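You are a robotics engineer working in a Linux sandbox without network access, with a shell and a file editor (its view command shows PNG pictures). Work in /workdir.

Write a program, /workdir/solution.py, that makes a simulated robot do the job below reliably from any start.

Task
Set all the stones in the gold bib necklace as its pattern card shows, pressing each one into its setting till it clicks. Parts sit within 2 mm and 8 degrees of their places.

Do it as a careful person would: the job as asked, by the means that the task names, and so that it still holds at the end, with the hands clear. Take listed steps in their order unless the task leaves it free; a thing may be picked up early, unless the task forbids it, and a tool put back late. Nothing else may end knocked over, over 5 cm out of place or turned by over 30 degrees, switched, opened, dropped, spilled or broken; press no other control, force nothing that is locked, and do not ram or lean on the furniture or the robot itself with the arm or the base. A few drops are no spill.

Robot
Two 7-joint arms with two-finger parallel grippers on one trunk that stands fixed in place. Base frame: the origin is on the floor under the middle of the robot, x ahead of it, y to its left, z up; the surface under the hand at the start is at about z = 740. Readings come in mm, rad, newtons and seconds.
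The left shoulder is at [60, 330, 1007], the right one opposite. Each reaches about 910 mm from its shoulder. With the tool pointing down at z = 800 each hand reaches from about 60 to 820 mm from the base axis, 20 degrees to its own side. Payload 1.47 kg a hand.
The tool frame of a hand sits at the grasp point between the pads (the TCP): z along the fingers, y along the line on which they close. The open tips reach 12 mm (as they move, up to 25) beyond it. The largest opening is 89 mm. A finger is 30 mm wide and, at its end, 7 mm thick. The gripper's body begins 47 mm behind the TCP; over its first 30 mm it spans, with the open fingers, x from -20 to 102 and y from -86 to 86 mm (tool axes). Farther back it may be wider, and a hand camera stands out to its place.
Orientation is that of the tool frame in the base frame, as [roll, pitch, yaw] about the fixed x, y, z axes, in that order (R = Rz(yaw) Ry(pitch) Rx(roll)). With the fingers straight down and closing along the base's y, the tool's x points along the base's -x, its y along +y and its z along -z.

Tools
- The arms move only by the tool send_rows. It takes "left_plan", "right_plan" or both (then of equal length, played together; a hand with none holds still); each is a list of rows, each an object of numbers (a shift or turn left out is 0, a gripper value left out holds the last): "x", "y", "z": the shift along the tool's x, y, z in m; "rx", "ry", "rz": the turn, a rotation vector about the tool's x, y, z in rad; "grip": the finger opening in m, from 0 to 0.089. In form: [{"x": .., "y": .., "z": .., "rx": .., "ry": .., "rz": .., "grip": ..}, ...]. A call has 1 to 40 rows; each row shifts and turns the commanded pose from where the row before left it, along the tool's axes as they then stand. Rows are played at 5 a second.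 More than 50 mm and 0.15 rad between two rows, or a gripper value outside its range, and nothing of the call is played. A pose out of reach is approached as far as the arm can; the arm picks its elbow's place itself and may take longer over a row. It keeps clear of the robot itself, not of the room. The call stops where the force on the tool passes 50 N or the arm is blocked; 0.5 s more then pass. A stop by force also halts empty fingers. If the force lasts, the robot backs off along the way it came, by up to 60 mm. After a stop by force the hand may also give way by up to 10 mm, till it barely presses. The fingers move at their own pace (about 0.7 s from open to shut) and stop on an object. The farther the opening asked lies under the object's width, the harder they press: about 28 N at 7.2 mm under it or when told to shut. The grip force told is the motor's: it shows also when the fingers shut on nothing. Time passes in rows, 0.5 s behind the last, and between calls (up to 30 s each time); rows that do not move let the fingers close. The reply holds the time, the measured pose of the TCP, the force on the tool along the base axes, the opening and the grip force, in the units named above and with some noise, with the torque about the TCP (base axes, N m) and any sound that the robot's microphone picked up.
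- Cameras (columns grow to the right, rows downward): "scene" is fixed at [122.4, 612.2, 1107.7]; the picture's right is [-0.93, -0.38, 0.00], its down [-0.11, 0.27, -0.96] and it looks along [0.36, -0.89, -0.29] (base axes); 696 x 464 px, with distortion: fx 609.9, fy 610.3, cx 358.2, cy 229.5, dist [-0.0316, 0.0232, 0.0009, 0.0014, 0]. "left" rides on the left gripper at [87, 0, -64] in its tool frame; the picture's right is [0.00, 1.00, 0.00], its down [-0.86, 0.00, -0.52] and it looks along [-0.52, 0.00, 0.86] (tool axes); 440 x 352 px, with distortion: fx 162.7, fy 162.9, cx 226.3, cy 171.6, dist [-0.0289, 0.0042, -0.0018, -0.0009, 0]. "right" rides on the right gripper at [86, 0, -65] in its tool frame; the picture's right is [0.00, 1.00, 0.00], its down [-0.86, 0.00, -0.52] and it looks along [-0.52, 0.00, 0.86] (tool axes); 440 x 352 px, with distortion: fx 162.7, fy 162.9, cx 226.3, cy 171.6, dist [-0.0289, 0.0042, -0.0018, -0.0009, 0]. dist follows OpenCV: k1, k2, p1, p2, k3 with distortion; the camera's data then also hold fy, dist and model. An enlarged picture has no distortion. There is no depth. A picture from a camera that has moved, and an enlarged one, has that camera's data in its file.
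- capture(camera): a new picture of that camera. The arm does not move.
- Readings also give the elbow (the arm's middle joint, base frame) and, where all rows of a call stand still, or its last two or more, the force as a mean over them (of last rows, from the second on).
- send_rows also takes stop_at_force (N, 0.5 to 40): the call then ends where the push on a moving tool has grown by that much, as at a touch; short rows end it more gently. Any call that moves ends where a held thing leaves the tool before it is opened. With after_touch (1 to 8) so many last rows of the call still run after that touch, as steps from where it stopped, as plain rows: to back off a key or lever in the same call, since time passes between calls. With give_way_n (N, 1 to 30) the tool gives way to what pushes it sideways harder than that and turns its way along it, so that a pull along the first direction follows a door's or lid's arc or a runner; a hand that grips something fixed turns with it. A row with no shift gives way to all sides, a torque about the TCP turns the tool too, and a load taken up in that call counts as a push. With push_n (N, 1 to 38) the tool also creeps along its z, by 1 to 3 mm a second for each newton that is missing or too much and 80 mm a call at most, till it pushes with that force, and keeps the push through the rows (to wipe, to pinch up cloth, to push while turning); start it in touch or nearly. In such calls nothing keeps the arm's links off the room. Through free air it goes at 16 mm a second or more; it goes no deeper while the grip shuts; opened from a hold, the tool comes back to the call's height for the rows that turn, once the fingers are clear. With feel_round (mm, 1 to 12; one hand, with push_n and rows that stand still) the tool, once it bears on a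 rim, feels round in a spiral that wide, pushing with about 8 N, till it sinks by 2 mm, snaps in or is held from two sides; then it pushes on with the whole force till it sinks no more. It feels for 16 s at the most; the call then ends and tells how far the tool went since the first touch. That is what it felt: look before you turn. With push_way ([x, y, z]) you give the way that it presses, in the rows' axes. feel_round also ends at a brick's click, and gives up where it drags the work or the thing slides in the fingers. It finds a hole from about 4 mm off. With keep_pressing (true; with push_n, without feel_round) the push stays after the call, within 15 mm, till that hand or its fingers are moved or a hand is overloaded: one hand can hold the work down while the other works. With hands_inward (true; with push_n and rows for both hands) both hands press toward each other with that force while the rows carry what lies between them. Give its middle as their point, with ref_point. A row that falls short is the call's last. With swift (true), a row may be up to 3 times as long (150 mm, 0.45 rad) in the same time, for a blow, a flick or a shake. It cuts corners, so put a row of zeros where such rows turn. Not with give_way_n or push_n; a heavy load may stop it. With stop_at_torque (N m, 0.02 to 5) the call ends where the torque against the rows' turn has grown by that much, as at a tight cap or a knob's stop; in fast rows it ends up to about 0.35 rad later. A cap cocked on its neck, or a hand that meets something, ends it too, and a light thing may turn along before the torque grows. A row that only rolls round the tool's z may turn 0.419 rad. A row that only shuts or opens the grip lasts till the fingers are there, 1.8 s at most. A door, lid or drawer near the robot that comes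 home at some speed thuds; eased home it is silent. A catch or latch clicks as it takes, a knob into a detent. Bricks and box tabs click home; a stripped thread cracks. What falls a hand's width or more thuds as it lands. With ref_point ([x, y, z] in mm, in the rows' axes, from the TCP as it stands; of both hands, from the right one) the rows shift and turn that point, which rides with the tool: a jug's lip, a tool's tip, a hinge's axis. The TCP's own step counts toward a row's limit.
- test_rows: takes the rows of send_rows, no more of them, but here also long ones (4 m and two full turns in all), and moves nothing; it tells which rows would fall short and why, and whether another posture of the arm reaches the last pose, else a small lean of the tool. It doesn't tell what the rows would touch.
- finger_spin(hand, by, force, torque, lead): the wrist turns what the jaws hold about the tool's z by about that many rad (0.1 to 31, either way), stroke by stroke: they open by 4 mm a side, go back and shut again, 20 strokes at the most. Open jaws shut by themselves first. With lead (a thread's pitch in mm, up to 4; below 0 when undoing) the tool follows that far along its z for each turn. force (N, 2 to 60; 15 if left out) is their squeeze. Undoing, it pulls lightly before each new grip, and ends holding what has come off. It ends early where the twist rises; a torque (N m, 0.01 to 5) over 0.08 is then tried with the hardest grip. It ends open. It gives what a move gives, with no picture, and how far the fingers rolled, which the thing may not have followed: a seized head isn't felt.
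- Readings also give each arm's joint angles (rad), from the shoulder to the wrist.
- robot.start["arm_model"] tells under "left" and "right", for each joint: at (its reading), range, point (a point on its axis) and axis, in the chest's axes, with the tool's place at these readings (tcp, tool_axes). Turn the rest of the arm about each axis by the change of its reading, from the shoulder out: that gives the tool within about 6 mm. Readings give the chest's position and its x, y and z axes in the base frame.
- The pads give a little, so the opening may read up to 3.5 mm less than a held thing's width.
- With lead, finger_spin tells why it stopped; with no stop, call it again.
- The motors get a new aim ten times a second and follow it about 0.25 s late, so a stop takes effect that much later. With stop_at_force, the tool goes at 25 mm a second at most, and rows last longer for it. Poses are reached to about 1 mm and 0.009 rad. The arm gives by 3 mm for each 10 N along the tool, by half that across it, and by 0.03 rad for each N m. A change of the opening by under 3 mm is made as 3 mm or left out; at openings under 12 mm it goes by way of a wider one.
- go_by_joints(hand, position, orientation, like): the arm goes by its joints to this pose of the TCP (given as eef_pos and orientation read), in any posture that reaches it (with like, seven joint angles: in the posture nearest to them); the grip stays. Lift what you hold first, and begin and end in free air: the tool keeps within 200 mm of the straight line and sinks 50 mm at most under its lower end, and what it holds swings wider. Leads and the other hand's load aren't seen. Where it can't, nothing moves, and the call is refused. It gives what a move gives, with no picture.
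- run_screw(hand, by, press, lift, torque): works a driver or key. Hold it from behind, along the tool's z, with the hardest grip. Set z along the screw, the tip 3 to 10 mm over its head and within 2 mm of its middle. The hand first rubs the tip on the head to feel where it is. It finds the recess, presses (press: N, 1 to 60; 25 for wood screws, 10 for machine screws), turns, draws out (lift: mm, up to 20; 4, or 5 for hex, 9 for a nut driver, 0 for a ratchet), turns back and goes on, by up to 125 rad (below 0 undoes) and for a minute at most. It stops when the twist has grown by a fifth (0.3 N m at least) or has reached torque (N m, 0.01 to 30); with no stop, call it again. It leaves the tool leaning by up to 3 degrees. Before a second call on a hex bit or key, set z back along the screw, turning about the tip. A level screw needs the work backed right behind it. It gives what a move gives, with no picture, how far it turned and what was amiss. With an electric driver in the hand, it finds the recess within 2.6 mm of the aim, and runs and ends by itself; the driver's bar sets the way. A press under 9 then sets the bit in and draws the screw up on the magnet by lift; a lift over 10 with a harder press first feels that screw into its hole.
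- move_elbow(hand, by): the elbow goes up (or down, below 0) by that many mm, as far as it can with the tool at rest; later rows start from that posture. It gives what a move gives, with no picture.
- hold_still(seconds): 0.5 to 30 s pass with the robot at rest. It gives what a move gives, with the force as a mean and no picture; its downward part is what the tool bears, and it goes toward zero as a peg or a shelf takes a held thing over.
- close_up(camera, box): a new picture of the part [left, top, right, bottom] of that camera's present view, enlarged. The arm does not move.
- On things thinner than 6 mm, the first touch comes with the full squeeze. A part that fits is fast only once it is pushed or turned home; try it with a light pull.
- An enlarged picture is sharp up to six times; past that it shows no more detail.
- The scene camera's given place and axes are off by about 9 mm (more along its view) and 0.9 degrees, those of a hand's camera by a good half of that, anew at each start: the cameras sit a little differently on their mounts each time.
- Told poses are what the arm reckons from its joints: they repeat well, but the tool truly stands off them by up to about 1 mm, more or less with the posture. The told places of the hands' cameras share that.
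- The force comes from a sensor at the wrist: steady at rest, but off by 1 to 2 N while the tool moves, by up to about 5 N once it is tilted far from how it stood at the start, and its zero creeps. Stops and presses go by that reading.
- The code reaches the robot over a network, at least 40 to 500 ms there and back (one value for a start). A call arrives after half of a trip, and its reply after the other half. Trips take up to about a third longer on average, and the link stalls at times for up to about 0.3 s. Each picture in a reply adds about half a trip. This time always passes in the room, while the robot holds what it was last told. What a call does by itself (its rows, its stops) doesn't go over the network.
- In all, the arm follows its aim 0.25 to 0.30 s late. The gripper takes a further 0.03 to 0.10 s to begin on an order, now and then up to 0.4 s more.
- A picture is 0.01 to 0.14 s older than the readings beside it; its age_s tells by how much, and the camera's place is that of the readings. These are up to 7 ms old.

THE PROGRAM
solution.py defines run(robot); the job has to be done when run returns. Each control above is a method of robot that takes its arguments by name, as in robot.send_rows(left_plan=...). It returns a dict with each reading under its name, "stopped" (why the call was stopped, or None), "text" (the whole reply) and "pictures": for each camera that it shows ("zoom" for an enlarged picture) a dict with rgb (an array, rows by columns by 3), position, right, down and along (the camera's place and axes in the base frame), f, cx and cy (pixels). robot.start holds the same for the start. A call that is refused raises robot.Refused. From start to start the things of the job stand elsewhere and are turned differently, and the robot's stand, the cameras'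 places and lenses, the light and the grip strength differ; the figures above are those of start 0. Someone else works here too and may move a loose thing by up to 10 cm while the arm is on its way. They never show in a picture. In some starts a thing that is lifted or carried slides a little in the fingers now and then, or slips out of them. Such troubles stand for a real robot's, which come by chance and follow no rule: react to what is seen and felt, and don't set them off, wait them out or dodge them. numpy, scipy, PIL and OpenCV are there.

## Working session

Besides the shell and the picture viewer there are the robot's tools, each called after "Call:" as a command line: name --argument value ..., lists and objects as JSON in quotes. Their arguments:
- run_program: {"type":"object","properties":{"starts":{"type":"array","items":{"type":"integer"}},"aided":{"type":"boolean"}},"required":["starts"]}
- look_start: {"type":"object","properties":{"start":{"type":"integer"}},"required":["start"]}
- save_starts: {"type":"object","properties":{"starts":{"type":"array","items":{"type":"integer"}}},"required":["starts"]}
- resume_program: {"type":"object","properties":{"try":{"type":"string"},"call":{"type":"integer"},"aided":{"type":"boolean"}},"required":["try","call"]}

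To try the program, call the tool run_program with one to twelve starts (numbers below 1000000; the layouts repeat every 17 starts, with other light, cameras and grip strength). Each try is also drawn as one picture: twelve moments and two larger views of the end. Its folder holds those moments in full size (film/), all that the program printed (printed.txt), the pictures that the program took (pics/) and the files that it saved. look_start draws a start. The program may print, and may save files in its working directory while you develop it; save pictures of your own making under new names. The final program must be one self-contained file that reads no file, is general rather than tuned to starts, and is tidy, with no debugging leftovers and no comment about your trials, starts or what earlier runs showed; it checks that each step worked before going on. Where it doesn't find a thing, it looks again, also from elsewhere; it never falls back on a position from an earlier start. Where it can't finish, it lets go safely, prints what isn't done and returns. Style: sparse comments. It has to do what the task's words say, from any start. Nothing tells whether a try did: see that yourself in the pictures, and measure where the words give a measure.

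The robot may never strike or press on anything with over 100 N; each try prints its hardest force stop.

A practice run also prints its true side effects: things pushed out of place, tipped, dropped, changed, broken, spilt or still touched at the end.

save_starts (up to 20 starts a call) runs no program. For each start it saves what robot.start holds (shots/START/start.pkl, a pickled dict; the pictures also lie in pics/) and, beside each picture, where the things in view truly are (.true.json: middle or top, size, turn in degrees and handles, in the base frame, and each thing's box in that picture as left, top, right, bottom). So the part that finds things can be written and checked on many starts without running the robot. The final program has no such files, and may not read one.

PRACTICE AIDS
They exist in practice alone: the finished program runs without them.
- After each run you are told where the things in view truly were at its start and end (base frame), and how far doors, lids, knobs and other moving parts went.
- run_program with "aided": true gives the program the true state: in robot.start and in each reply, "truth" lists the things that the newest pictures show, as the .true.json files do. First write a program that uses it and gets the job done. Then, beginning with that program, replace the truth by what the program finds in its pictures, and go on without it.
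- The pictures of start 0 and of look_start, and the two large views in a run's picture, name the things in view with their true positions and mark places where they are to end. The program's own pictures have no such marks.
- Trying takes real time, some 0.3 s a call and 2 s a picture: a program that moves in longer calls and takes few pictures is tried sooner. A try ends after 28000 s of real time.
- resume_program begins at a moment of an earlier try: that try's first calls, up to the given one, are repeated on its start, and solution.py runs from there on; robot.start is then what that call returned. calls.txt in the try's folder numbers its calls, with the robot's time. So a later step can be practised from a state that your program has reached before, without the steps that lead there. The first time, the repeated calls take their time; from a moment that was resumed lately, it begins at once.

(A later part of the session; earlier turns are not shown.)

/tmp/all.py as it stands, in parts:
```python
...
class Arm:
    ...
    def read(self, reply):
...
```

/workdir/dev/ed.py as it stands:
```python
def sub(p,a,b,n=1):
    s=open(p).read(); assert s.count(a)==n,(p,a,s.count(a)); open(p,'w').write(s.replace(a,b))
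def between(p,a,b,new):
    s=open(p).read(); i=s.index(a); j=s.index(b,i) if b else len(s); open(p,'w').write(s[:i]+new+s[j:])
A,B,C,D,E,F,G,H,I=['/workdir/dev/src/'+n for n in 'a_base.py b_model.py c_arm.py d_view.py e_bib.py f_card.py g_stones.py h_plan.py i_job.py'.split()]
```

```bash
cd /workdir/dev/src; cat i_job.py; cat ../logwrap.py
```

```text
# ---------------------------------------------------------------- the job

BOARD = np.array([[-184., -107.], [74., 107.]])
RELAY_SPOTS = np.array([(-30., 0.), (-5., -28.), (-5., 28.), (22., 0.)])
SURVEY_STATIONS = ((-130, 0, 257), (-50, 90, 210), (-190, -70, 230))
SURVEY_TILES = [(u, v) for u, vs in ((-215, (-235, 255)), (-25, (-235, 255, 10)), (-215, [10]), (165, (-235, 255)))
                for v in vs]
note = lambda *a, **k: None


class Job:
    def __init__(self, robot):
        self.robot = robot
        self.arm = Arm(robot)
        self.eye = Eye(robot, self.arm)
        self.bib = self.room = self.white = self.tints = None
        self.bib_touched = False
        self.todo = list(range(len(LAYOUT)))
        self.loose = {}
        self.shunned, self.failed = [], []

    def seat(self, index):
        return self.bib @ Pose(SEATS[index] + RESTING * UP, np.eye(3))

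    def set_stones(self):
        return [(LAYOUT[i][0], self.seat(i)) for i in range(len(LAYOUT)) if i not in self.todo]

    def ground_under(self, pos):
        local = self.bib.inverse()(pos)[:2]
        if cv2.pointPolygonTest(BIB_OUTLINE.astype(np.float32), tuple(local), False) > 0:
            return self.bib.pos[2] + RESTING
        if (local > BOARD[0]).all() and (local < BOARD[1]).all():
            return self.bib.pos[2] - PLATE
        return TABLE + 4

    def lifted(self):
        now = self.arm.aim
        return raised(now, max(0, CRUISE - now[2]))

    def travel(self, aim, grip=None):
        """Goes to an aim above the work. Larger turns are made upright and over the bib."""
        now, way = self.arm.aim, [self.lifted()]
        if abs(aim[3] - now[3]) > 0.3:
            local = np.clip(self.bib.inverse()(now[:3]), [-130, -60, 0], [-15, 60, 200])
            hub = at_height(self.bib(local), max(CRUISE, min(now[2], aim[2])))
            way += [np.r_[hub, now[3], 0], np.r_[hub, aim[3], 0]]
        return self.arm.go(*way, aim, grip=grip)

    def over_bib(self, u, v, height, lean=0.):
        return np.r_[self.bib([u, v, height]), self.bib.yaw, lean]

    # -- getting to know the bench

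    def park_left(self):
        start = self.robot.start
        axes = Rotation.from_euler('xyz', start['left_orientation']).as_matrix()
        shift = (np.array([330., 310., 1120.]) - start['left_eef_pos']) @ axes / 1000
        count = int(np.linalg.norm(shift) / 0.035) + 1
        self.robot.send_rows(left_plan=[dict(zip('xyz', (shift / count).tolist()))] * count)

    def find_bib(self):
        for pos in ((440, -200, 1050), (580, -200, 1050), (440, -80, 1050), (480, -310, 1050)):
            self.arm.go(np.r_[pos, 0.85 * self.arm.aim[3], 0], np.r_[pos, 0, 0], np.r_[pos, 0, 30 * DEG], grip=88)
            view = self.eye.look()
            match, bib = spot_bib(view)
            note('bib', match, bib.pos)
            if match > 0.75:
                self.bib = bib
                if self.calibrate(view):
                    return
        raise Trouble('the necklace was not found')

    def look_at_bib(self, margin):
        return self.eye.look(self.bib(at_height(BIB_EDGE + margin * unit(BIB_EDGE - BIB_MIDDLE[:2]), 0.)))

    def calibrate(self, first_view):
        """Views of the bib from three sides give both its place and how the camera sits on the hand."""
        views = []
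        for heading, height in ((0, 155), (0, 85), (-90, 85), (-90, 155), (90, 155), (90, 85)):
            heading = self.bib.yaw + heading * DEG
            pos = self.bib(BIB_MIDDLE + height * UP) - 45 * level(heading)
            self.arm.go(np.r_[pos, self.arm.aim[3], 0], np.r_[pos, heading, 0], grip=0)
            views.append(self.look_at_bib(20))
        self.eye.register(views + [first_view])
        bib, mount, agreeing = fit_bib(views, self.bib, self.eye.mount, (14, 8, 4, 2, 1, 1), calibrate=True)
        note('calibrated', bib.pos, bib.yaw, mount, agreeing, self.eye.offset, self.eye.on_tool.pos)
        if agreeing > 120:
            self.bib, self.eye.mount = bib, mount
        return agreeing > 120

    def track_bib(self):
        """The bib has some play between its pins. If it is farther off than that, it is sought anew."""
        for height in (None, 200, 290):
            if height:
                self.travel(self.over_bib(-130, 0, height, 31 * DEG))
                self.bib = spot_bib(self.eye.look())[1]
            self.travel(self.over_bib(-130, 0, 120), grip=0)
            bib, _, agreeing = fit_bib([self.look_at_bib(20)], self.bib, self.eye.mount, (12, 6, 3, 1.5, 1))
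            note('track', bib(BIB_MIDDLE) - self.bib(BIB_MIDDLE), bib.yaw - self.bib.yaw, agreeing)
            if agreeing > 150:
                self.bib, self.bib_touched = bib, False
                return
        raise Trouble('the necklace was lost from sight')

    def read_pattern(self):
        for u, v in ((15, 0), (-30, 70), (-30, -70), (-80, 0)):
            self.travel(self.over_bib(u, v, 357, 45 * DEG), grip=88)
            pattern = read_card(self.eye.look().rgb)
            if pattern:
                self.white, self.tints = pattern
                note('card', self.white, self.tints.round(2).tolist())
                return
        raise Trouble('the pattern card could not be read')

    # -- finding the stones

    def misfit(self, colour, index):
        """How badly a colour suits a seat, the more so if the card shows it on another stone of that cut."""
        gaps = np.linalg.norm(self.tints - colour, axis=1)
        return 3 * gaps[index] - 2 * min(gap for gap, (cut, *_) in zip(gaps, LAYOUT) if cut is LAYOUT[index][0])

    def stone(self, view, cut, score, pose):
        return Stone(cut, pose, tint(colour_of(view, cut, pose), self.white), score)

    def look_closely(self, cut, foot, reach):
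        view = self.eye.look(foot + box((-12 - reach, 12 + reach), (-12 - reach, 12 + reach), (0, 12)))
        stone = self.stone(view, cut, *Edges(view).find_stone(cut, foot, reach))
        note('close', cut.name, stone.score, stone.foot, stone.foot - foot, stone.pose.tilt / DEG,
             view=view, cut=cut, pose=stone.pose)
        return stone

    def may_lie_at(self, pos):
        """Rules out the set stones, those drawn on the card and what is far from the work."""
        u, v, _ = self.bib.inverse()(pos)
        return (abs(v) < 320 and -340 < u < (85 if abs(v) < 180 else 180)
                and all(np.linalg.norm((pos - seat.pos)[:2]) > 10 for _, seat in self.set_stones()))

    def stones_in(self, view, seats):
        edges, found = Edges(view), []
        smooth = cv2.blur(view.rgb, (7, 7))
        for pixel in blobs(view, TABLE + 12):
            z = self.ground_under(view.ground(pixel, self.bib.pos[2] + 5))
            foot = view.ground(pixel, z + 7) - 7 * UP
            colour = tint(smooth[int(pixel[1]), int(pixel[0])], self.white)
            for cut in {LAYOUT[i][0] for i in seats if self.misfit(colour, i) < 0.7 and self.may_lie_at(foot)}:
                score, pose = edges.find(cut, cut.upright(foot), 7)
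                if score > 0.13 and view.shows(view.project(pose(cut.corners))).all():
                    found.append(self.stone(view, cut, score, pose))
        return found

    def allot(self, found):
        """Gives each empty seat the likeliest of the stones found, none of them twice."""
        offers = [(stone.score - 0.3 * self.misfit(stone.colour, i), i, stone) for stone in found for i in self.todo
                  if stone.cut is LAYOUT[i][0] and self.misfit(stone.colour, i) < 0.6]
        self.loose = {}
        for _, index, stone in sorted(offers, key=lambda offer: -offer[0]):
            if index not in self.loose and all(np.linalg.norm((stone.foot - other.foot)[:2]) > 13
                                               for other in self.loose.values()):
                self.loose[index] = stone

    def sift(self, found):
        """Allots the stones found. Doubtful ones must bear an enlarged look, the more so in an odd place."""
        while True:
            self.allot(found)
            stone = next((stone for stone in self.loose.values() if not stone.checked), None)
            if stone is None:
                return
            found.remove(stone)
            if stone.score < 0.4:
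                stone = self.look_closely(stone.cut, stone.foot, 6)
            u, v, _ = self.bib.inverse()(stone.foot)
            odd = u > 75 or abs(v) > 265 or any(np.linalg.norm(stone.foot - spot) < 8 for spot in self.shunned)
            if stone.score > (0.38 if odd else 0.28) and self.may_lie_at(stone.foot):
                stone.checked = True
                found.append(stone)

    def survey(self):
        """Looks the bench over, from more sides if need be, until each empty seat has its stone."""
        found, missing = list(self.loose.values()), [i for i in self.todo if i not in self.loose]
        for station in SURVEY_STATIONS:
            self.travel(self.over_bib(*station, 31 * DEG), grip=0)
            for count, (u, v) in enumerate(SURVEY_TILES, 1):
                view = self.eye.look(self.bib(box((u - 116, u + 116), (v - 145, v + 145), [-15])))
                found += self.stones_in(view, missing)
                if count >= 4:
                    self.sift(found)
                    if sum(stone.score > 0.33 for stone in self.loose.values()) == len(self.todo):
                        break
            note('survey', count, {i: (s.foot.round().tolist(), round(float(s.score), 2)) for i, s in self.loose.items() if i in missing})
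            if len(self.loose) == len(self.todo):
                return

    def inspect(self, index, reach):
        """Looks at a seat's stone from close by. Tells whether it is there."""
        foot = self.loose[index].foot
        stone = self.look_closely(LAYOUT[index][0], at_height(foot, self.ground_under(foot)), reach)
        note('inspect', index, stone.score, self.misfit(stone.colour, index))
        if stone.score > 0.3 and self.misfit(stone.colour, index) < 0.75 and self.may_lie_at(stone.foot):
            self.loose[index], stone.checked = stone, True
            return True
        self.shunned.append(foot)
        return False

    # -- handling a stone

    def plan(self, index):
        others = self.set_stones() + [(other.cut, other.pose) for i, other in self.loose.items() if i != index]
        return choose_grasp(self.loose[index], others, self.room, self.arm.aim, self.seat(index), self.set_stones(),
                            self.failed)

    def approach(self, index):
        """Brings the open jaws over a seat's stone, as it lies now. Gives the grasp, or None."""
        grasp = self.plan(index)
        for _ in range(3):
            self.travel(grasp.above(), grasp.width + 8)
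            if not self.inspect(index, 12):
                return None
            grasp = self.plan(index)
            change = grasp.above() - self.arm.aim
            if np.linalg.norm(change[:3]) < 8 and np.hypot(*change[3:]) < 0.3:
                break
        return grasp if self.travel(grasp.above(), grasp.width + 8) else None

    def pick(self, stone, grasp):
        """Takes hold of a stone. Gives its pose in the hand, or None."""
        arm = self.arm
        if stone.foot[2] > TABLE + 15 and stone.upright:
            arm.move(grasp.aim, step=5., feel=5.)
        else:
            if arm.move(raised(grasp.aim, 1), step=5., feel=5.):
                arm.touch(raised(grasp.aim, -9))
            note('floor', arm.pos[2] - grasp.aim[2])
            arm.shift(np.clip(grasp.aim[2] + 1 - arm.pos[2], 1., 1.5 if grasp.aim[4] else 3.) * UP)
        high = arm.pos[2] - grasp.aim[2]
        if high < (5 if self.failed else 3):
            arm.grip(grasp.width - 8)
        hold = Pose(arm.pos, arm.rot).inverse() @ stone.pose
        note('picked', grasp.aim[3:] / DEG, arm.pos - grasp.aim[:3], arm.width - grasp.width, hold.pos, grasp.final, grasp.rolls)
        hold.pos[1] -= hold(STONE_MIDDLE)[1]
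        if arm.holding and abs(arm.width - grasp.width) < 5.5:
            grasp.final &= abs(high) < 2 and abs(arm.width - grasp.width) < 1.5
            return hold
        self.failed.append(grasp.aim)
        self.let_go(max(arm.width, grasp.width) + 6)
        return None

    def let_go(self, opening):
        self.arm.grip(opening)
        self.arm.move(self.lifted())

    def set_down(self):
        """Sinks till the held stone bears on something and lets it go. Tells whether it was still held."""
        arm = self.arm
        if arm.holding:
            arm.touch(raised(arm.aim, TABLE + 10 - arm.aim[2]))
        held = arm.holding
        note('set down', arm.pos, held)
        self.let_go(arm.width + 6)
        return held

    def carry(self, aim):
        return self.travel(raised(aim, max(12, CRUISE - aim[2]))) and self.arm.holding

    def relay(self, index, grasp, hold):
        """Stands the stone on the board inside the neck ring, where it can be taken anew."""
        arm, cut = self.arm, LAYOUT[index][0]
        heading, lean = grasp.aim[3:]
        if grasp.rolls:
            heading, lean = self.bib.yaw, 48 * DEG
        elif self.loose[index].tumbled:
            heading = np.copysign(1.8, heading)
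        elif not lean:
            heading = np.clip(self.heading_for(cut, hold), -1.8, 1.8)
        turned = Pose(np.zeros(3), attitude(heading, lean))
        lowest = turned(np.vstack([hold(cut.corners), box((-15, 15), [0], [TIP])]))[:, 2].min()
        others = [other.foot for i, other in self.loose.items() if i != index]
        spots = sorted(self.bib(at_height(RELAY_SPOTS, -PLATE)),
                       key=lambda spot: -min([45.] + [np.linalg.norm(spot - other) for other in others]))
        for spot in spots:
            aim = np.r_[spot - at_height(turned(hold(STONE_MIDDLE)), lowest), heading, lean]
            if not self.carry(aim) or arm.move(raised(aim, 5), step=5., feel=5.):
                break
        self.loose[index].pose = standing(*spot, (turned @ hold).yaw)
        return self.set_down()

    def heading_for(self, cut, hold):
        now = Pose(self.arm.pos, self.arm.rot) @ hold
        return self.arm.aim[3] + wrap(self.bib.yaw - now.yaw, cut.period)

    def seating_aim(self, index, hold):
        heading = self.heading_for(LAYOUT[index][0], hold)
        return np.r_[self.seat(index).pos - attitude(heading) @ hold.pos, heading, 0]

    def line_up(self, index, hold):
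        """Sees the held stone and its setting in one picture. Gives the aim that brings them together, or None."""
        cut, base = LAYOUT[index][0], self.bib @ Pose(SEATS[index], np.eye(3))
        held = Pose(self.arm.pos, self.arm.rot) @ hold
        view = self.eye.look(np.vstack([held(1.2 * cut.corners), base(1.25 * cut.setting.corners)]))
        expected, edges = view.tool @ hold, Edges(view)
        score, seen = edges.find(cut, [Pose(expected.pos, spin(expected.yaw + turn * DEG)) for turn in (0, -5, 5)], 4)
        freer, loose = edges.refine(cut, seen, 'xyrdab')
        note('in hand', score, (seen.pos - expected.pos) @ view.tool.rot, wrap(seen.yaw - expected.yaw) / DEG,
             freer, loose.pos[2] - seen.pos[2], loose.tilt / DEG, view=view, cut=cut, pose=seen)
        if score < 0.22 or np.linalg.norm(seen.pos - expected.pos) > 1.7 or (
                freer > score + 0.04 and (loose.tilt > 4 * DEG or abs(loose.pos[2] - seen.pos[2]) > 3)):
            return None
        view.free &= 1 - view.mask(seen(1.06 * cut.corners))
        score, setting = Edges(view).find(cut.setting, [base], 4, 'xy')
        note('setting', index, score, setting.pos - base.pos, view=view, cut=cut, pose=setting)
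        if score < 0.2:
            return None
        self.bib = Pose(self.bib.pos + setting.pos - base.pos, self.bib.rot)
        return self.seating_aim(index, view.tool.inverse() @ seen)

    def land(self, aim):
        """Sinks the stone into its setting. If it bears on the rim, it is lifted and tried again."""
        arm = self.arm
        if not arm.move(raised(aim, 9), step=6., feel=5.):
            return False
        miss = np.zeros(5)
        for allowed in (0.55, 0.55, 1.):
            if not arm.move(raised(aim - miss, 3.5), step=3., feel=5.):
                return False
            arm.touch(raised(aim - miss, -8))
            note('landed', arm.pos - aim[:3])
            if arm.pos[2] < aim[2] + allowed:
                return True
            miss[:2] = 0.6 * (arm.pos - aim[:3])[:2]
        return False

    def place(self, index, grasp, hold):
        """Puts the held stone into its setting or, failing that, down for a new grasp. False if it is lost."""
        for _ in range(2 * grasp.final):
            aim = self.seating_aim(index, hold)
            if not self.carry(aim - np.r_[15 * level(aim[3]), 0, 0]):
                break
            self.bib_touched = True
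            aim = self.line_up(index, hold)
            if aim is None:
                break
            if self.land(aim) and self.arm.holding:
                self.let_go(self.arm.width + 4)
                self.loose[index].pose = self.seat(index)
                return True
        return self.arm.holding and self.relay(index, grasp, hold)

    def in_setting(self, index):
        stone, seat = self.loose[index], self.seat(index)
        return (np.linalg.norm(stone.foot - seat.pos) < 1.7 and stone.upright
                and abs(wrap(stone.pose.yaw - seat.yaw, stone.cut.period)) < 12 * DEG)

    def press(self, index):
        """Presses the stone down with the shut fingertips till it clicks."""
        arm = self.arm
        top = np.r_[self.seat(index).pos + (STONE_HEIGHT + TIP) * UP, arm.aim[3], 0]
        arm.move(raised(top, CRUISE - top[2]), grip=0, rest=1)
        arm.clicked, self.bib_touched = False, True
        if arm.move(raised(top, 3), step=5., feel=5., rest=2):
            unloaded, sink = arm.force, 7.
            arm.pressing = True
            for _ in range(16):
                load = arm.force - unloaded
                if arm.clicked or load[2] > 43 or arm.pos[2] < top[2] - 4.5:
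                    break
                if not arm.shift(np.r_[0.3 * load[:2], -sink], step=2., rest=2):
                    break
                sink = np.clip((46 - (arm.force - unloaded)[2]) / 3.5, 1., 4.)
                note('  load', arm.force - unloaded, arm.pos - top[:3], arm.aim[:3] - top[:3])
            note('pressed', index, arm.clicked)
            arm.pressing = False
            arm.move(raised(top, 5), step=6.)
        arm.move(self.lifted())
        return arm.clicked

    def set_stone(self, index):
        self.shunned, self.failed = [], []
        for _ in range(10):
            if self.bib_touched:
                self.track_bib()
            if index not in self.loose:
                self.survey()
            if index not in self.loose:
                return
            grasp = self.approach(index)
            hold = self.pick(self.loose[index], grasp) if grasp else None
            if hold is None or not self.place(index, grasp, hold):
                del self.loose[index]
            elif self.in_setting(index) and self.inspect(index, 4) and self.in_setting(index) and self.press(index):
                del self.loose[index]
                self.todo.remove(index)
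                return

    def work(self):
        self.park_left()
        self.find_bib()
        self.read_pattern()
        self.survey()
        self.room = Room(self.bib, self.loose.values())
        self.arm.linkage.elbow_limit = min(self.arm.linkage.elbow_limit, self.room.right + 150)
        for _ in range(2):
            for index in list(self.todo):
                self.set_stone(index)

    def withdraw(self):
        """Sets down what the hand may hold and takes it clear of the work."""
        if self.arm.holding:
            self.set_down()
        self.arm.move(self.lifted())
        if self.bib:
            self.travel(self.over_bib(-130, 0, 200, 31 * DEG))


def run(robot):
    job = Job(robot)
    try:
        job.work()
    except (Trouble, robot.Refused) as trouble:
        print('Stopped:', trouble)
    job.withdraw()
    for index in job.todo:
        print(f'Not set: the {LAYOUT[index][0].name} stone at {SEATS[index][:2].round()} on the bib')
    if not job.todo:
        print('All stones are set.')


import pickle as _pk, traceback as _tb, time as _tm
np.set_printoptions(suppress=True, precision=2, linewidth=250)
_NOTES = []
class _Log:
    def __init__(s, robot):
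        s._r = robot; s.start = robot.start; s.Refused = robot.Refused; s.log = [('start:', {}, robot.start)]; s.tag = ''; s.clock = 0
    def __getattr__(s, name):
        def call(**kw):
            o = getattr(s._r, name)(**kw)
            s.log.append((name + ':' + s.tag, kw, o)); s.clock = o.get('clock', s.clock)
            st = o.get('stopped')
            if st and "row's line" not in st: note('STOP', name, st[:200])
            if o.get('heard'): note('HEARD', o['heard'])
            if name == 'go_by_joints': note('swivel', np.array(o['right_joint angles']) - kw['like'], np.array(o['right_eef_pos']) - kw['position'], o['right_elbow'])
            return o
        return call
def note(*a, view=None, cut=None, pose=None):
    f = lambda x: f'{x:.3f}' if isinstance(x, float) else str(x)
    line = f'[{len(_R.log) - 1} {_R.clock:.0f}s] ' + ' '.join(f(x) for x in a)
    _NOTES.append(dict(call=len(_R.log) - 1, a=a, cut=cut and cut.name, pose=pose and (pose.pos, pose.rot), cam=view and (view.pose.pos, view.pose.rot, view.tool.pos, view.tool.rot)))
    open('notes.txt', 'a').write(line + '\n')
_run = run
def run(robot):
    global _R
    _R = r = _Log(robot)
    try:
        _run(r)
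    except Exception:
        print(_tb.format_exc()[-1500:])
    finally:
        for n, kw, o in r.log:
            for p in o.get('pictures', {}).values():
                p['png'] = cv2.imencode('.png', p.pop('rgb'))[1]
        _pk.dump(r.log, open('log.pkl', 'wb')); _pk.dump(_NOTES, open('notes.pkl', 'wb'))
        E = np.array([o['right_elbow'] for _, _, o in r.log if 'right_elbow' in o])
        print('calls', len(r.log), 'clock', r.clock, 'elbow y', E[:, 1].min(), E[:, 1].max(), 'cpu', round(_tm.process_time()))
```

```bash
cd /workdir/dev; cat fake.py; cat calls.py; cat off.py
```

```text
"""Kinematic dry run: elbow and reach for every layout."""
exec(open('dev/off.py').read())
LAY=pickle.load(open('dev/layouts.pkl','rb'))
import os; DBG=os.environ.get('D')
class Dry:
    class Refused(Exception): pass
    def __init__(s,S):
        s.start=S; s.K=Linkage(S); s.q=np.array(S['right_joint angles']); s.T=s.K.place(s.q)[0]; s.w=88; s.E=[]; s.n=0; s.t=0; s.sw=0; s.miss=0; s.J=9
    def reply(s):
        T,_,e=s.K.place(s.q); s.n+=1; s.t+=.8
        return {'right_eef_pos':T.pos,'right_orientation':Rotation.from_matrix(T.rot).as_euler('xyz'),'right_contact_force':[0,0,0],'right_gripper_width':s.w,'right_gripper_force':20,'right_joint angles':s.q,'stopped':None}
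    def send_rows(s,right_plan=(),**k):
        for r in right_plan:
            sh=np.array([r[a]*1000 for a in 'xyz']); tw=np.array([r[a] for a in('rx','ry','rz')])
            assert np.linalg.norm(sh)<50 and np.linalg.norm(tw)<(.15 if sh.any() or tw[:2].any() else .419),r
            s.T=s.T@Pose(sh,rotation(tw)); s.q=s.K.reach(s.K.reach(s.q,s.T),s.T); T,_,e=s.K.place(s.q); s.E.append(e); s.t+=.2
            s.miss=max(s.miss,np.linalg.norm(T.pos-s.T.pos)); s.J=min(s.J,np.minimum(s.q-s.K.limits[0],s.K.limits[1]-s.q).min())
        return s.reply()
    def go_by_joints(s,like,**k): s.q=np.array(like); s.sw+=1; return s.reply()
for s in map(int,sys.argv[1:] or range(17)):
    O,st,_=LAY[s]; rng=np.random.default_rng(s); t0=time.time()
    r=Dry(pickle.load(open(f'shots/{s}/start.pkl','rb'))); job=Job(r); arm=job.arm; job.bib=bib=standing(*O,763,0)
    pos=(440,-200,1050); arm.go(np.r_[pos,0.85*arm.aim[3],0],np.r_[pos,0,0],np.r_[pos,0,30*DEG])
    for heading,height in ((0,155),(0,85),(-90,85),(-90,155),(90,155),(90,85)):
        heading*=DEG; pos=bib(BIB_MIDDLE+height*UP)-45*level(heading); arm.go(np.r_[pos,arm.aim[3],0],np.r_[pos,heading,0])
    job.travel(job.over_bib(15,0,357,45*DEG)); job.travel(job.over_bib(-130,0,257,31*DEG)); e0=np.array(r.E)[:,1].min(); r.E=[]
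    left=[Stone(cutof(t),standing(*t['centre'][:2],744,rng.uniform(-4,4)*DEG),0,0) for t in st]
    for i,(c,*_) in enumerate(LAYOUT): k=[a.cut for a in left].index(c); job.loose[i]=left.pop(k)
    for i in ((1,6,9) if os.environ.get('T') else ()): a=job.loose[i]; P=a.cut.tumbled(a.foot); a.pose=P[rng.integers(len(P))]
    job.room=Room(bib,job.loose.values()); arm.linkage.elbow_limit=min(-335,job.room.right+150); H=[]
    for i in range(13):
        while True:
            g=job.plan(i); job.travel(g.above()); arm.move(g.aim); hold=tool_at(g.aim).inverse()@job.loose[i].pose
            if DBG: print('  ',i,g.aim[:3].round(),(g.aim[3:]/DEG).round(),g.rolls,round(job.room.spare(g.aim,g.width+8)),r.q.round(2),r.E[-1].round(),np.array(r.E)[:,1].min().round(),r.sw,round(r.miss),round(r.J,2))
            if g.final: break
            job.set_down=lambda:1; job.relay(i,g,hold)
        aim=job.seating_aim(i,hold); job.carry(aim-np.r_[15*level(aim[3]),0,0]); arm.move(aim); job.travel(job.over_bib(-130,0,120))
        job.todo.remove(i); del job.loose[i]
    E=np.array(r.E)
    print(s,O,'wall-limit',O[1]-315+128,'elbow',e0.round(),E[:,1].min().round(),E[:,1].max().round(),'z',E[:,2].min().round(),'swings',r.sw,'miss',round(r.miss,1),'J',round(r.J,2),'cpu',round(time.time()-t0))
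import sys,pickle,numpy as np
np.set_printoptions(suppress=True,precision=1,linewidth=250)
L=pickle.load(open(sys.argv[1]+'/log.pkl','rb'))
for i in range(int(sys.argv[2]),int(sys.argv[3])+1):
    n,kw,o=L[i]
    if 'right_eef_pos' not in o: print(i,n,kw); continue
    rows=kw.get('right_plan',[])
    g=[round(r['grip']*1000,1) for r in rows if 'grip' in r]
    print(i,n,len(rows),'g',g[-1:] ,'f',kw.get('stop_at_force',''),'t',round(o['clock'],1),np.array(o['right_eef_pos']),np.round(np.degrees(o['right_orientation'])),'w',o['right_gripper_width'],o['right_gripper_force'],'F',np.array(o['right_contact_force']),(o.get('stopped') or '')[:70],o.get('heard') or '')
"""Offline helpers: load the sources and logged pictures."""
import sys,glob,pickle,numpy as np,cv2,time
np.set_printoptions(suppress=True,precision=3,linewidth=170)
exec(compile(''.join(open(f).read() for f in sorted(glob.glob('/workdir/dev/src/*.py'))),'/tmp/all.py','exec'))
open('/tmp/all.py','w').write(''.join(open(f).read() for f in sorted(glob.glob('/workdir/dev/src/*.py'))))
def loadlog(path):
    L=pickle.load(open(path,'rb'))
    for n,kw,o in L:
        for p in o.get('pictures',{}).values():
            if 'png' in p: p['rgb']=cv2.imdecode(p.pop('png'),1)
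    return L
class Fake:
    def __init__(s,L): s.start=L[0][2]
    def capture(s,**k): return s.o
    close_up=capture
def views(path):
    L=loadlog(path); r=Fake(L); arm=Arm(r); eye=Eye(r,arm); out=[]
    for i,(n,kw,o) in enumerate(L[1:],1):
        if 'right_eef_pos' in o: arm.read(o)
        elif kw.get('camera')=='right':
            r.o=o; v=eye.look(arm.pos[None] if 'box' in kw else None); v.tag=n.split(':')[1]; v.zoom='box' in kw; v.truth=o.get('truth'); v.call=i; v.width=arm.width; out.append(v)
    return eye,out
def save(name,ims,cols=4,scale=1):
    h=max(i.shape[0] for i in ims); w=max(i.shape[1] for i in ims)
    M=np.zeros((h*((len(ims)+cols-1)//cols),w*cols,3),np.uint8)
    for k,i in enumerate(ims):
        if i.ndim==2: i=np.dstack([i]*3)
        M[k//cols*h:k//cols*h+i.shape[0],k%cols*w:k%cols*w+i.shape[1]]=i
    if scale!=1: M=cv2.resize(M,None,fx=scale,fy=scale,interpolation=cv2.INTER_AREA)
    cv2.imwrite(name,M[...,::-1])
def dots(im,px,c=(0,255,0),r=0):
    for p in px: cv2.circle(im,tuple((p*16).round().astype(int).clip(-99999,99999).tolist()),r*16,c,-1,shift=4)
    return im
EXP=sorted(glob.glob('/workdir/runs/00[89]_*/log.pkl'))
CUTS=[SMALL_ROUND,BIG_ROUND,OVAL,HEXAGON,SMALL_SQUARE,BIG_SQUARE,TEARDROP]
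def cutof(t):
    n=t['name'].split()[0]; big=t['size'][0]>17
    return {'round':BIG_ROUND if big else SMALL_ROUND,'square':BIG_SQUARE if big else SMALL_SQUARE,'oval':OVAL,'hexagon':HEXAGON,'teardrop':TEARDROP}[n]
def prep(f):
    eye,V=views(f)
    A=np.concatenate([np.c_[v.tool.rot,np.eye(3)] for v in V]); O=np.array([v.told.pos-v.tool(CAMERA_AT) for v in V])
    b=np.linalg.lstsq(A,O.ravel(),rcond=None)[0][3:]
    x=pickle.load(open(f[:-7]+'cal.pkl','rb')); T={}
    for v in V:
        v.told.pos-=b; v.remount(x[:6])
        for t in v.truth or []:
            if t['name'].endswith(' stone'): T[tuple(t['centre'])]=t
    return V,list(T.values()),standing(*x[6:8],763,x[8])
def drawfit(v,cut,pose,c=(0,255,0),im=None):
    im=v.rgb.copy() if im is None else im
    return dots(im,v.project(pose(Edges(v).wire(cut,pose)[0])),c)
def noted(run):
    """Notes of a run with their views."""
    L=loadlog(run+'/log.pkl'); N=pickle.load(open(run+'/notes.pkl','rb')); out=[]
    for n in N:
        if n['cam'] is None: continue
        o=L[n['call']][2]; p=list(o['pictures'].values())[0]; v=View(p,Pose(*n['cam'][:2]),np.zeros(6)); v.tool=Pose(*n['cam'][2:])
        w=[x[2]['right_gripper_width'] for x in L[:n['call']] if 'right_gripper_width' in x[2]][-1]
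        v.free=1-v.mask(*(v.tool(part) for part in finger_shapes(w))); v.width=w
        v.cut=[c for c in CUTS if c.name==n['cut']][0]; v.fit=Pose(*n['pose']); v.a=n['a']; v.call=n['call']; out.append(v)
    return L,out
def placings(run):
    """In-hand views with the bib pose then believed, the seat, the tracking view and what followed."""
    L,V=noted(run); N=pickle.load(open(run+'/notes.pkl','rb')); V={v.call:v for v in V}; out=[]; idx=None; done=[]
    for k,n in enumerate(N):
        a=n['a']
        if a[0]=='calibrated': bib=standing(*a[1],a[2]); mount=a[3]; offset=a[5]
        if a[0]=='inspect': idx=a[1]
        if a[0]=='pressed' and a[2]: done.append(a[1])
        if a[0]=='track':
            before=bib; agree=a[3]; tc=n['call']
            if a[3]>100:
                yaw=bib.yaw+a[2]; bib=Pose(bib(BIB_MIDDLE)+a[1]-spin(yaw)@BIB_MIDDLE,spin(yaw))
        if a[0]=='in hand':
            v=V[n['call']]; v.bib=bib; v.before=before; v.agree=agree; v.index=idx; v.done=list(done); v.mount=mount; v.run=run[-11:]
            p=L[tc][2]['pictures']['zoom']; told=told_pose(p); told.pos-=offset
            v.track=View(p,told,mount); v.track.free=1-v.track.mask(*(v.tool(part) for part in finger_shapes(v.width)))
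            nx=[m for m in N[k:] if m['a'][0]=='lowered']; v.lowered=nx[0]['a'] if nx else None
            nx=[m for m in N[k:] if m['a'][0]=='inspect']; v.after=V[nx[0]['call']] if nx else None
            if agree>60 and v.a[1]>0.3: out.append(v)
    return out
def unplain(o):
    if isinstance(o,tuple) and o and isinstance(o[0],str):
        if o[0]=='P': return Pose(*o[1:])
        if o[0]=='C': return [c for c in CUTS if c.name==o[1]][0]
        if o[0]=='V':
            v=View.__new__(View); v.__dict__.update({k:unplain(x) for k,x in o[1].items()}); return v
    return o
def plain(o):
    if isinstance(o,Pose): return ('P',o.pos,o.rot)
    if isinstance(o,Cut): return ('C',o.name)
    if isinstance(o,View): return ('V',{k:plain(x) for k,x in o.__dict__.items()})
    return o
def loadviews(f): return [unplain(o) for o in pickle.load(open(f,'rb'))]
```

```bash
cd /workdir; D=1 T=1 python3 dev/fake.py 16
```

```text
   0 [ 536. -481.  774.] [ 87. -20.] False 1 [ 0.36  0.47 -0.58  2.18 -0.19  0.53 -1.51] [ 231. -296. 1248.] -301.0 5 0 0.11
   0 [ 740. -225.  788.] [27.  0.] False 29 [ 0.37  1.02 -0.4   1.06  0.37  1.12 -0.48] [ 324. -249. 1118.] -301.0 5 0 0.11
   1 [711. -44. 772.] [30.  0.] False 7 [ 0.56  1.18 -0.35  0.8   0.35  1.21 -0.23] [ 315. -191. 1073.] -301.0 5 0 0.11
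   1 [ 740. -225.  788.] [13.  0.] False 29 [ 0.39  1.03 -0.43  1.06  0.41  1.13 -0.25] [ 324. -246. 1117.] -301.0 5 0 0.11
   2 [613.  11. 773.] [-91. -15.] False -1 [ 0.94  0.87 -0.6   1.51  0.9   0.92  1.56] [ 232. -143. 1162.] -301.0 5 0 0.11
   2 [ 740. -225.  788.] [-1.  0.] False 29 [ 0.43  1.05 -0.52  1.05  0.49  1.15 -0.04] [ 322. -237. 1113.] -301.0 5 0 0.11
   3 [ 636. -481.  774.] [ 91. -20.] False 1 [ 0.29  0.72 -0.52  1.77 -0.02  0.67 -1.68] [ 285. -290. 1198.] -301.0 5 0 0.11
   3 [ 740. -225.  788.] [1. 0.] False 29 [ 0.43  1.05 -0.51  1.05  0.49  1.15 -0.07] [ 322. -238. 1113.] -301.0 5 0 0.11
   4 [ 587. -436.  773.] [ 91. -10.] False 12 [ 0.28  0.54 -0.45  1.99  0.09  0.63 -1.76] [ 251. -299. 1233.] -302.0 5 0 0.11
   4 [ 740. -225.  788.] [1. 0.] False 29 [ 0.43  1.05 -0.52  1.05  0.49  1.15 -0.07] [ 322. -237. 1113.] -302.0 5 0 0.11
   5 [713.   7. 773.] [-88. -15.] False 3 [ 0.64  1.25 -0.61  0.77  0.88  1.22  1.64] [ 312. -180. 1058.] -302.0 5 0 0.11
   5 [ 740. -225.  788.] [2. 0.] False 29 [ 0.45  1.06 -0.55  1.05  0.52  1.16 -0.11] [ 322. -234. 1111.] -302.0 5 0 0.11
   6 [ 588. -479.  774.] [ 50. -25.] False -1 [ 0.39  0.81 -0.66  1.66  0.1   1.03 -1.09] [ 295. -269. 1179.] -302.0 5 0 0.11
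   6 [ 740. -225.  788.] [-7.  0.] False 29 [ 0.45  1.06 -0.56  1.05  0.53  1.16  0.05] [ 322. -234. 1111.] -302.0 5 0 0.11
   7 [661. -42. 772.] [-15.   0.] False 21 [ 0.8   1.   -0.56  1.23  0.54  1.06  0.45] [ 268. -156. 1129.] -302.0 5 0 0.11
   8 [ 685. -435.  773.] [ 59. -10.] False 8 [ 0.22  0.91 -0.49  1.36  0.26  1.03 -1.29] [ 319. -297. 1150.] -302.0 5 0 0.11
   8 [ 740. -225.  788.] [14.  0.] False 29 [ 0.42  1.05 -0.5   1.05  0.47  1.15 -0.3 ] [ 323. -239. 1114.] -302.0 5 0 0.11
   9 [ 536. -432.  774.] [-20.  20.] False 4 [ 0.44  0.37 -0.52  2.42  0.8   0.09 -0.45] [ 206. -290. 1263.] -302.0 5 0 0.11
   9 [ 765. -253.  788.] [-2.  0.] False 8 [ 0.11  1.46 -0.01  0.2   0.    1.49  0.14] [ 355. -297.  987.] -358.0 11 49 -0.34
   10 [762.   2. 774.] [-105.  -25.] False 2 [ 0.35  1.61 -2.01  0.08  2.39  1.35  2.06] [ 352. -274. 1017.] -463.0 18 49 -0.84
   10 [ 740. -225.  788.] [-15.   0.] False 29 [-0.03  1.58 -1.25 -0.27  1.26  1.64  0.48] [ 351. -389.  986.] -465.0 22 49 -0.9
   11 [ 635. -435.  773.] [ 58. -10.] False 7 [-0.52  1.88 -0.88 -0.84  0.72  1.94 -0.94] [ 273. -499.  887.] -499.0 26 49 -0.9
   11 [ 740. -225.  788.] [13.  0.] False 29 [-0.04  1.54 -1.5  -0.27  1.51  1.62  0.  ] [ 350. -395. 1013.] -515.0 29 49 -0.9
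   12 [611. -40. 772.] [-14.   0.] False 20 [ 0.06  1.76 -1.1  -0.73  1.09  1.73  0.95] [ 346. -359.  930.] -515.0 32 49 -0.9
16 [ 770 -225] wall-limit -412 elbow -325.0 -515.0 -143.0 z 887.0 swings 36 miss 49.0 J -0.9 cpu 4
```

```bash
cd /workdir; python3 - <<'E'
exec(open('dev/ed.py').read())
sub(I,"            heading = np.copysign(1.8, heading)\n","            heading, lean = np.copysign(1.6, heading), 0.\n")
E
(python3 dev/fake.py 9 10 11 12 13 14 15 16 & T=1 python3 dev/fake.py 6 7 8 16; wait); D=1 python3 dev/fake.py 16
```

```text
9 [ 670 -225] wall-limit -412 elbow -326.0 -338.0 -148.0 z 1144.0 swings 9 miss 0.0 J 0.17 cpu 3
10 [ 670 -175] wall-limit -362 elbow -332.0 -336.0 -131.0 z 1126.0 swings 9 miss 0.0 J 0.07 cpu 3
11 [ 670 -175] wall-limit -362 elbow -333.0 -334.0 -183.0 z 1167.0 swings 7 miss 0.0 J 0.19 cpu 2
12 [ 720 -175] wall-limit -362 elbow -318.0 -325.0 -180.0 z 1070.0 swings 7 miss 0.0 J -0.41 cpu 3
13 [ 670 -225] wall-limit -412 elbow -334.0 -378.0 -159.0 z 1145.0 swings 9 miss 0.0 J 0.13 cpu 3
14 [ 670 -275] wall-limit -462 elbow -327.0 -386.0 -219.0 z 1189.0 swings 10 miss 0.0 J 0.31 cpu 2
15 [ 520 -175] wall-limit -362 elbow -318.0 -337.0 -205.0 z 1206.0 swings 22 miss 0.0 J 0.11 cpu 3
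16 [ 770 -225] wall-limit -412 elbow -325.0 -301.0 -141.0 z 1032.0 swings 5 miss 0.0 J 0.11 cpu 2
   0 [ 536. -481.  774.] [ 87. -20.] False 1 [ 0.36  0.47 -0.58  2.18 -0.19  0.53 -1.51] [ 231. -296. 1248.] -301.0 5 0 0.11
   0 [ 740. -225.  788.] [27.  0.] False 29 [ 0.37  1.02 -0.4   1.06  0.37  1.12 -0.48] [ 324. -249. 1118.] -301.0 5 0 0.11
   1 [711. -44. 772.] [-1.  0.] False 7 [ 0.6   1.19 -0.44  0.8   0.44  1.22  0.27] [ 313. -186. 1071.] -301.0 5 0 0.11
   2 [613.  11. 773.] [-91. -15.] False -1 [ 0.95  0.88 -0.62  1.51  0.91  0.92  1.55] [ 231. -142. 1161.] -301.0 5 0 0.11
   2 [ 740. -225.  788.] [-1.  0.] False 29 [ 0.44  1.06 -0.53  1.05  0.5   1.15 -0.04] [ 322. -236. 1112.] -301.0 5 0 0.11
   3 [ 636. -481.  774.] [ 91. -20.] False 1 [ 0.3   0.72 -0.53  1.77 -0.01  0.67 -1.69] [ 285. -288. 1197.] -301.0 5 0 0.11
   3 [ 740. -225.  788.] [1. 0.] False 29 [ 0.44  1.05 -0.53  1.05  0.5   1.15 -0.08] [ 322. -236. 1112.] -301.0 5 0 0.11
   4 [ 587. -436.  773.] [ 91. -10.] False 12 [ 0.29  0.55 -0.46  1.99  0.1   0.63 -1.77] [ 251. -297. 1233.] -301.0 5 0 0.11
   4 [ 740. -225.  788.] [1. 0.] False 29 [ 0.44  1.05 -0.53  1.05  0.5   1.15 -0.07] [ 322. -236. 1112.] -301.0 5 0 0.11
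   5 [713.   7. 773.] [-88. -15.] False 3 [ 0.64  1.25 -0.62  0.77  0.89  1.22  1.64] [ 312. -179. 1058.] -301.0 5 0 0.11
   5 [ 740. -225.  788.] [2. 0.] False 29 [ 0.45  1.06 -0.56  1.05  0.53  1.16 -0.12] [ 322. -233. 1110.] -301.0 5 0 0.11
   6 [ 586. -481.  774.] [ 87. -20.] False 1 [ 0.4   0.62 -0.62  1.98 -0.01  0.61 -1.64] [ 261. -278. 1221.] -301.0 5 0 0.11
   6 [ 740. -225.  788.] [-3.  0.] False 29 [ 0.46  1.06 -0.57  1.05  0.54  1.16 -0.03] [ 322. -233. 1110.] -301.0 5 0 0.11
   7 [661. -42. 772.] [-15.   0.] False 21 [ 0.81  1.   -0.58  1.23  0.56  1.06  0.44] [ 267. -153. 1128.] -301.0 5 0 0.11
   8 [ 685. -435.  773.] [ 59. -10.] False 8 [ 0.23  0.91 -0.51  1.36  0.28  1.03 -1.3 ] [ 319. -294. 1149.] -301.0 5 0 0.11
   8 [ 740. -225.  788.] [14.  0.] False 29 [ 0.43  1.05 -0.52  1.05  0.49  1.15 -0.31] [ 322. -237. 1113.] -301.0 5 0 0.11
   9 [ 535. -435.  773.] [ 59. -10.] False 8 [ 0.44  0.49 -0.62  2.11  0.18  0.7  -1.31] [ 233. -282. 1245.] -301.0 5 0 0.11
   9 [ 740. -225.  788.] [14.  0.] False 29 [ 0.43  1.05 -0.52  1.05  0.49  1.15 -0.31] [ 322. -237. 1113.] -301.0 5 0 0.11
   10 [762.   2. 774.] [-105.  -25.] False 2 [ 0.55  1.34 -0.63  0.65  1.08  1.12  1.83] [ 327. -202. 1032.] -301.0 5 0 0.11
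   10 [ 740. -225.  788.] [-15.   0.] False 29 [ 0.49  1.09 -0.64  1.04  0.61  1.18  0.16] [ 321. -226. 1106.] -301.0 5 0 0.11
   11 [ 635. -435.  773.] [ 58. -10.] False 7 [ 0.34  0.78 -0.58  1.64  0.3   0.91 -1.32] [ 293. -277. 1185.] -301.0 5 0 0.11
   11 [ 740. -225.  788.] [13.  0.] False 29 [ 0.46  1.06 -0.56  1.05  0.54  1.16 -0.3 ] [ 322. -233. 1110.] -301.0 5 0 0.11
   12 [611. -40. 772.] [-14.   0.] False 20 [ 0.96  0.87 -0.64  1.51  0.59  0.96  0.39] [ 229. -141. 1163.] -301.0 5 0 0.11
16 [ 770 -225] wall-limit -412 elbow -325.0 -301.0 -141.0 z 1032.0 swings 5 miss 0.0 J 0.11 cpu 3Traceback (most recent call last):
  File "/workdir/dev/fake.py", line 33, in <module>
    g=job.plan(i); job.travel(g.above()); arm.move(g.aim); hold=tool_at(g.aim).inverse()@job.loose[i].pose
                   ~~~~~~~~~~^^^^^^^^^^^
  File "/tmp/all.py", line 923, in travel
    return self.arm.go(*way, aim, grip=grip)
           ~~~~~~~~~~~^^^^^^^^^^^^^^^^^^^^^^
  File "/tmp/all.py", line 362, in go
    if not self.play(rows[:count], grip):
           ~~~~~~~~~^^^^^^^^^^^^^^^^^^^^
  File "/tmp/all.py", line 330, in play
    reply = self.robot.send_rows(right_plan=rows[first:first + 40], **options)
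  File "/workdir/dev/fake.py", line 15, in send_rows
    assert np.linalg.norm(sh)<50 and np.linalg.norm(tw)<(.15 if sh.any() or tw[:2].any() else .419),r
           ^^^^^^^^^^^^^^^^^^^^^^^^^^^^^^^^^^^^^^^^^^^^^^^^^^^^^^^^^^^^^^^^^^^^^^^^^^^^^^^^^^^^^^^^
AssertionError: {'x': 0.0135928, 'y': -0.0071503, 'z': 0.0033549, 'rx': 0.160157, 'ry': 0.0297778, 'rz': -0.0071738}
```

```bash
cd /workdir; for s in 6 7 8 16; do T=1 python3 dev/fake.py $s 2>&1 | tail -1; done; D=1 python3 dev/fake.py 12
```

```text
AssertionError: {'x': 0.0135928, 'y': -0.0071503, 'z': 0.0033549, 'rx': 0.160157, 'ry': 0.0297778, 'rz': -0.0071738}
7 [ 720 -275] wall-limit -462 elbow -334.0 -372.0 -159.0 z 1105.0 swings 10 miss 0.0 J 0.26 cpu 3
8 [ 620 -175] wall-limit -362 elbow -321.0 -343.0 -168.0 z 1155.0 swings 16 miss 0.0 J 0.13 cpu 3
16 [ 770 -225] wall-limit -412 elbow -325.0 -301.0 -136.0 z 1031.0 swings 5 miss 0.0 J 0.11 cpu 3
   0 [ 539. -382.  774.] [ 88. -20.] False 8 [ 0.13  0.39 -0.13  2.17 -0.49  0.67 -1.12] [ 218. -316. 1259.] -321.0 7 0 -0.41
   0 [ 690. -175.  788.] [28.  0.] False 67 [ 0.28  0.81 -0.05  1.38  0.05  0.95 -0.26] [ 300. -264. 1170.] -321.0 7 0 -0.41
   1 [666.  -9. 772.] [4. 0.] False 24 [ 0.53  1.   -0.08  1.1   0.08  1.05  0.39] [ 298. -194. 1122.] -321.0 7 0 -0.41
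   2 [571.  50. 774.] [-93. -20.] False 3 [ 0.7   0.7  -0.14  1.69  0.65  0.64  1.71] [ 240. -188. 1197.] -321.0 7 0 -0.41
   2 [ 690. -175.  788.] [-3.  0.] False 63 [ 0.32  0.82 -0.11  1.37  0.09  0.96  0.23] [ 298. -258. 1170.] -321.0 7 0 -0.41
   3 [ 638. -394.  774.] [ 89. -25.] False 4 [ 0.12  0.66 -0.11  1.74 -0.5   0.84 -1.17] [ 279. -310. 1207.] -321.0 7 0 -0.41
   3 [ 690. -175.  788.] [-1.  0.] False 63 [ 0.33  0.82 -0.12  1.37  0.11  0.96  0.2 ] [ 298. -256. 1169.] -321.0 7 0 -0.41
   4 [ 595. -345.  773.] [ 88. -10.] False 11 [ 0.03  0.51 -0.01  1.96 -0.26  0.7  -1.31] [ 248. -324. 1238.] -325.0 7 0 -0.41
   4 [ 690. -175.  788.] [-2.  0.] False 63 [ 0.35  0.82 -0.16  1.37  0.14  0.96  0.2 ] [ 297. -251. 1169.] -325.0 7 0 -0.41
   5 [671.  42. 773.] [-87. -15.] False 2 [ 0.61  1.04 -0.22  1.06  0.52  0.99  1.75] [ 295. -180. 1110.] -325.0 7 0 -0.41
   5 [ 690. -175.  788.] [3. 0.] False 63 [ 0.32  0.82 -0.1   1.37  0.09  0.96  0.14] [ 299. -258. 1170.] -325.0 7 0 -0.41
   6 [ 589. -389.  774.] [ 86. -20.] False 1 [ 0.1   0.52 -0.11  1.96 -0.44  0.75 -1.16] [ 250. -317. 1236.] -325.0 7 0 -0.41
   6 [ 690. -175.  788.] [-4.  0.] False 63 [ 0.34  0.82 -0.14  1.37  0.13  0.96  0.24] [ 297. -253. 1169.] -325.0 7 0 -0.41
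   7 [616.  -4. 772.] [-13.   0.] False 18 [ 0.61  0.83 -0.11  1.41  0.1   0.91  0.71] [ 269. -191. 1167.] -325.0 7 0 -0.41
   8 [ 693. -355.  773.] [ 58. -15.] False 10 [ 0.09  0.91 -0.09  1.23 -0.16  1.15 -0.9 ] [ 323. -311. 1145.] -325.0 7 0 -0.41
   8 [ 690. -175.  788.] [13.  0.] False 62 [ 0.32  0.82 -0.1   1.37  0.09  0.96 -0.03] [ 299. -258. 1170.] -325.0 7 0 -0.41
   9 [ 543. -336.  773.] [ 31. -10.] False 2 [ 0.17  0.45 -0.15  2.03 -0.03  0.82 -0.49] [ 232. -309. 1249.] -325.0 7 0 -0.41
   9 [ 690. -175.  788.] [8. 0.] False 62 [ 0.33  0.82 -0.13  1.37  0.11  0.96  0.04] [ 298. -255. 1169.] -325.0 7 0 -0.41
   10 [720.  35. 774.] [-98. -20.] False 10 [ 0.53  1.18 -0.22  0.83  0.59  1.01  1.89] [ 317. -194. 1070.] -325.0 7 0 -0.41
   10 [ 690. -175.  788.] [-8.  0.] False 62 [ 0.33  0.82 -0.13  1.37  0.11  0.96  0.32] [ 298. -255. 1169.] -325.0 7 0 -0.41
   11 [ 644. -350.  773.] [ 79. -10.] False 4 [ 0.03  0.66 -0.01  1.7  -0.22  0.84 -1.21] [ 280. -325. 1207.] -325.0 7 0 -0.41
   11 [ 690. -175.  788.] [12.  0.] False 62 [ 0.31  0.82 -0.1   1.37  0.09  0.96 -0.01] [ 299. -258. 1170.] -325.0 7 0 -0.41
   12 [566.   1. 772.] [-14.   0.] False 14 [ 0.67  0.7  -0.11  1.64  0.1   0.81  0.77] [ 242. -193. 1198.] -325.0 7 0 -0.41
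12 [ 720 -175] wall-limit -362 elbow -318.0 -325.0 -180.0 z 1070.0 swings 7 miss 0.0 J -0.41 cpu 3
```

```bash
cd /workdir; D=1 T=1 python3 dev/fake.py 6 2>&1 | head -30
```

```text
   0 [ 563. -496.  774.] [ 89. -20.] False 6 [-0.3   0.47  0.08  2.04 -0.64  0.66 -1.26] [ 232. -380. 1244.] -380.0 5 0 0.38
   0 [ 690. -275.  788.] [29.  0.] False 68 [-0.04  0.76  0.16  1.48 -0.14  0.91 -0.34] [ 300. -330. 1183.] -380.0 5 0 0.38
   1 [ 598. -103.  774.] [-50. -25.] True 4 [0.15 0.77 0.15 1.52 0.34 1.07 0.95] [ 297. -286. 1182.] -380.0 5 0 0.38
   1 [ 690. -275.  788.] [0. 0.] False 64 [-0.19  0.79  0.37  1.47 -0.32  0.94  0.27] [ 302. -357. 1178.] -380.0 5 0 0.38
   2 [494. -53. 773.] [-91. -15.] False 7 [0.12 0.43 0.4  2.19 0.17 0.43 1.91] [ 222. -290. 1253.] -380.0 5 0 0.38
   2 [ 690. -275.  788.] [-1.  0.] False 63 [-0.22  0.8   0.41  1.47 -0.36  0.95  0.31] [ 303. -362. 1176.] -380.0 5 0 0.38
   3 [ 663. -505.  774.] [ 94. -25.] False 4 [ 0.14  0.76 -0.38  1.66 -0.27  0.69 -1.57] [ 297. -316. 1186.] -380.0 8 0 0.38
   3 [ 690. -275.  788.] [4. 0.] False 63 [ 0.38  0.8  -0.39  1.47  0.34  0.94 -0.18] [ 294. -259. 1177.] -380.0 8 0 0.38
   4 [ 619. -457.  773.] [ 90. -10.] False 11 [ 0.11  0.61 -0.31  1.84  0.01  0.69 -1.73] [ 270. -324. 1218.] -380.0 8 0 0.38
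   4 [ 690. -275.  788.] [0. 0.] False 64 [ 0.42  0.81 -0.45  1.46  0.4   0.96 -0.14] [ 293. -251. 1174.] -380.0 8 0 0.38
   5 [594. -49. 773.] [-93. -15.] False 2 [ 0.9   0.73 -0.57  1.74  0.87  0.82  1.47] [ 223. -168. 1196.] -380.0 8 0 0.38
   5 [ 690. -275.  788.] [-3.  0.] False 63 [ 0.43  0.82 -0.47  1.46  0.42  0.96 -0.09] [ 293. -248. 1173.] -380.0 8 0 0.38
   6 [ 610. -500.  774.] [-40.  25.] True -22 [ 0.36  0.6  -0.57  2.14  0.51  0.12  0.13] [ 260. -286. 1223.] -380.0 8 0 0.38
   6 [ 690. -275.  788.] [-0.  0.] False 64 [ 0.57  0.89 -0.67  1.45  0.61  1.02 -0.25] [ 290. -221. 1160.] -380.0 8 0 0.38
   7 [ 546. -102.  772.] [-10.   0.] False 25 [ 1.1   0.65 -0.71  1.94  0.6   0.78  0.22] [ 186. -161. 1217.] -380.0 8 0 0.21
   8 [ 717. -467.  773.] [ 80. -10.] False 0 [ 0.17  1.01 -0.53  1.21  0.32  1.02 -1.7 ] [ 333. -309. 1124.] -380.0 8 0 0.21
   8 [ 690. -275.  788.] [13.  0.] False 62 [ 0.56  0.88 -0.66  1.45  0.6   1.02 -0.46] [ 291. -222. 1161.] -380.0 8 0 0.21
   9 [ 572. -445.  774.] [ 40. -25.] True 4 [ 0.51  0.84 -0.76  1.67  0.24  1.12 -0.98] [ 289. -243. 1175.] -380.0 8 0 0.21
   9 [ 690. -275.  788.] [-5.  0.] False 62 [-0.2   1.48  1.48  0.69  1.7  -1.6  -2.56] [ 357. -337. 1028.] -380.0 8 138 -0.13
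   10 [644. -49. 774.] [-77. -20.] False 6 [ 0.01  1.56  1.8   0.55  1.62 -1.57 -1.1 ] [ 352. -277. 1022.] -380.0 11 219 -0.45
   10 [ 690. -275.  788.] [-10.   0.] False 62 [-0.08  1.51  1.61  0.41  1.55 -1.63 -2.54] [ 355. -301. 1027.] -380.0 13 312 -0.56
   11 [ 666. -461.  773.] [ 59. -10.] False 1 [-0.23  1.48  1.6   0.5   1.55 -1.61 -3.78] [ 356. -345. 1036.] -380.0 18 378 -0.73
Traceback (most recent call last):
  File "/workdir/dev/fake.py", line 33, in <module>
    g=job.plan(i); job.travel(g.above()); arm.move(g.aim); hold=tool_at(g.aim).inverse()@job.loose[i].pose
                   ~~~~~~~~~~^^^^^^^^^^^
  File "/tmp/all.py", line 923, in travel
    return self.arm.go(*way, aim, grip=grip)
           ~~~~~~~~~~~^^^^^^^^^^^^^^^^^^^^^^
  File "/tmp/all.py", line 362, in go
```

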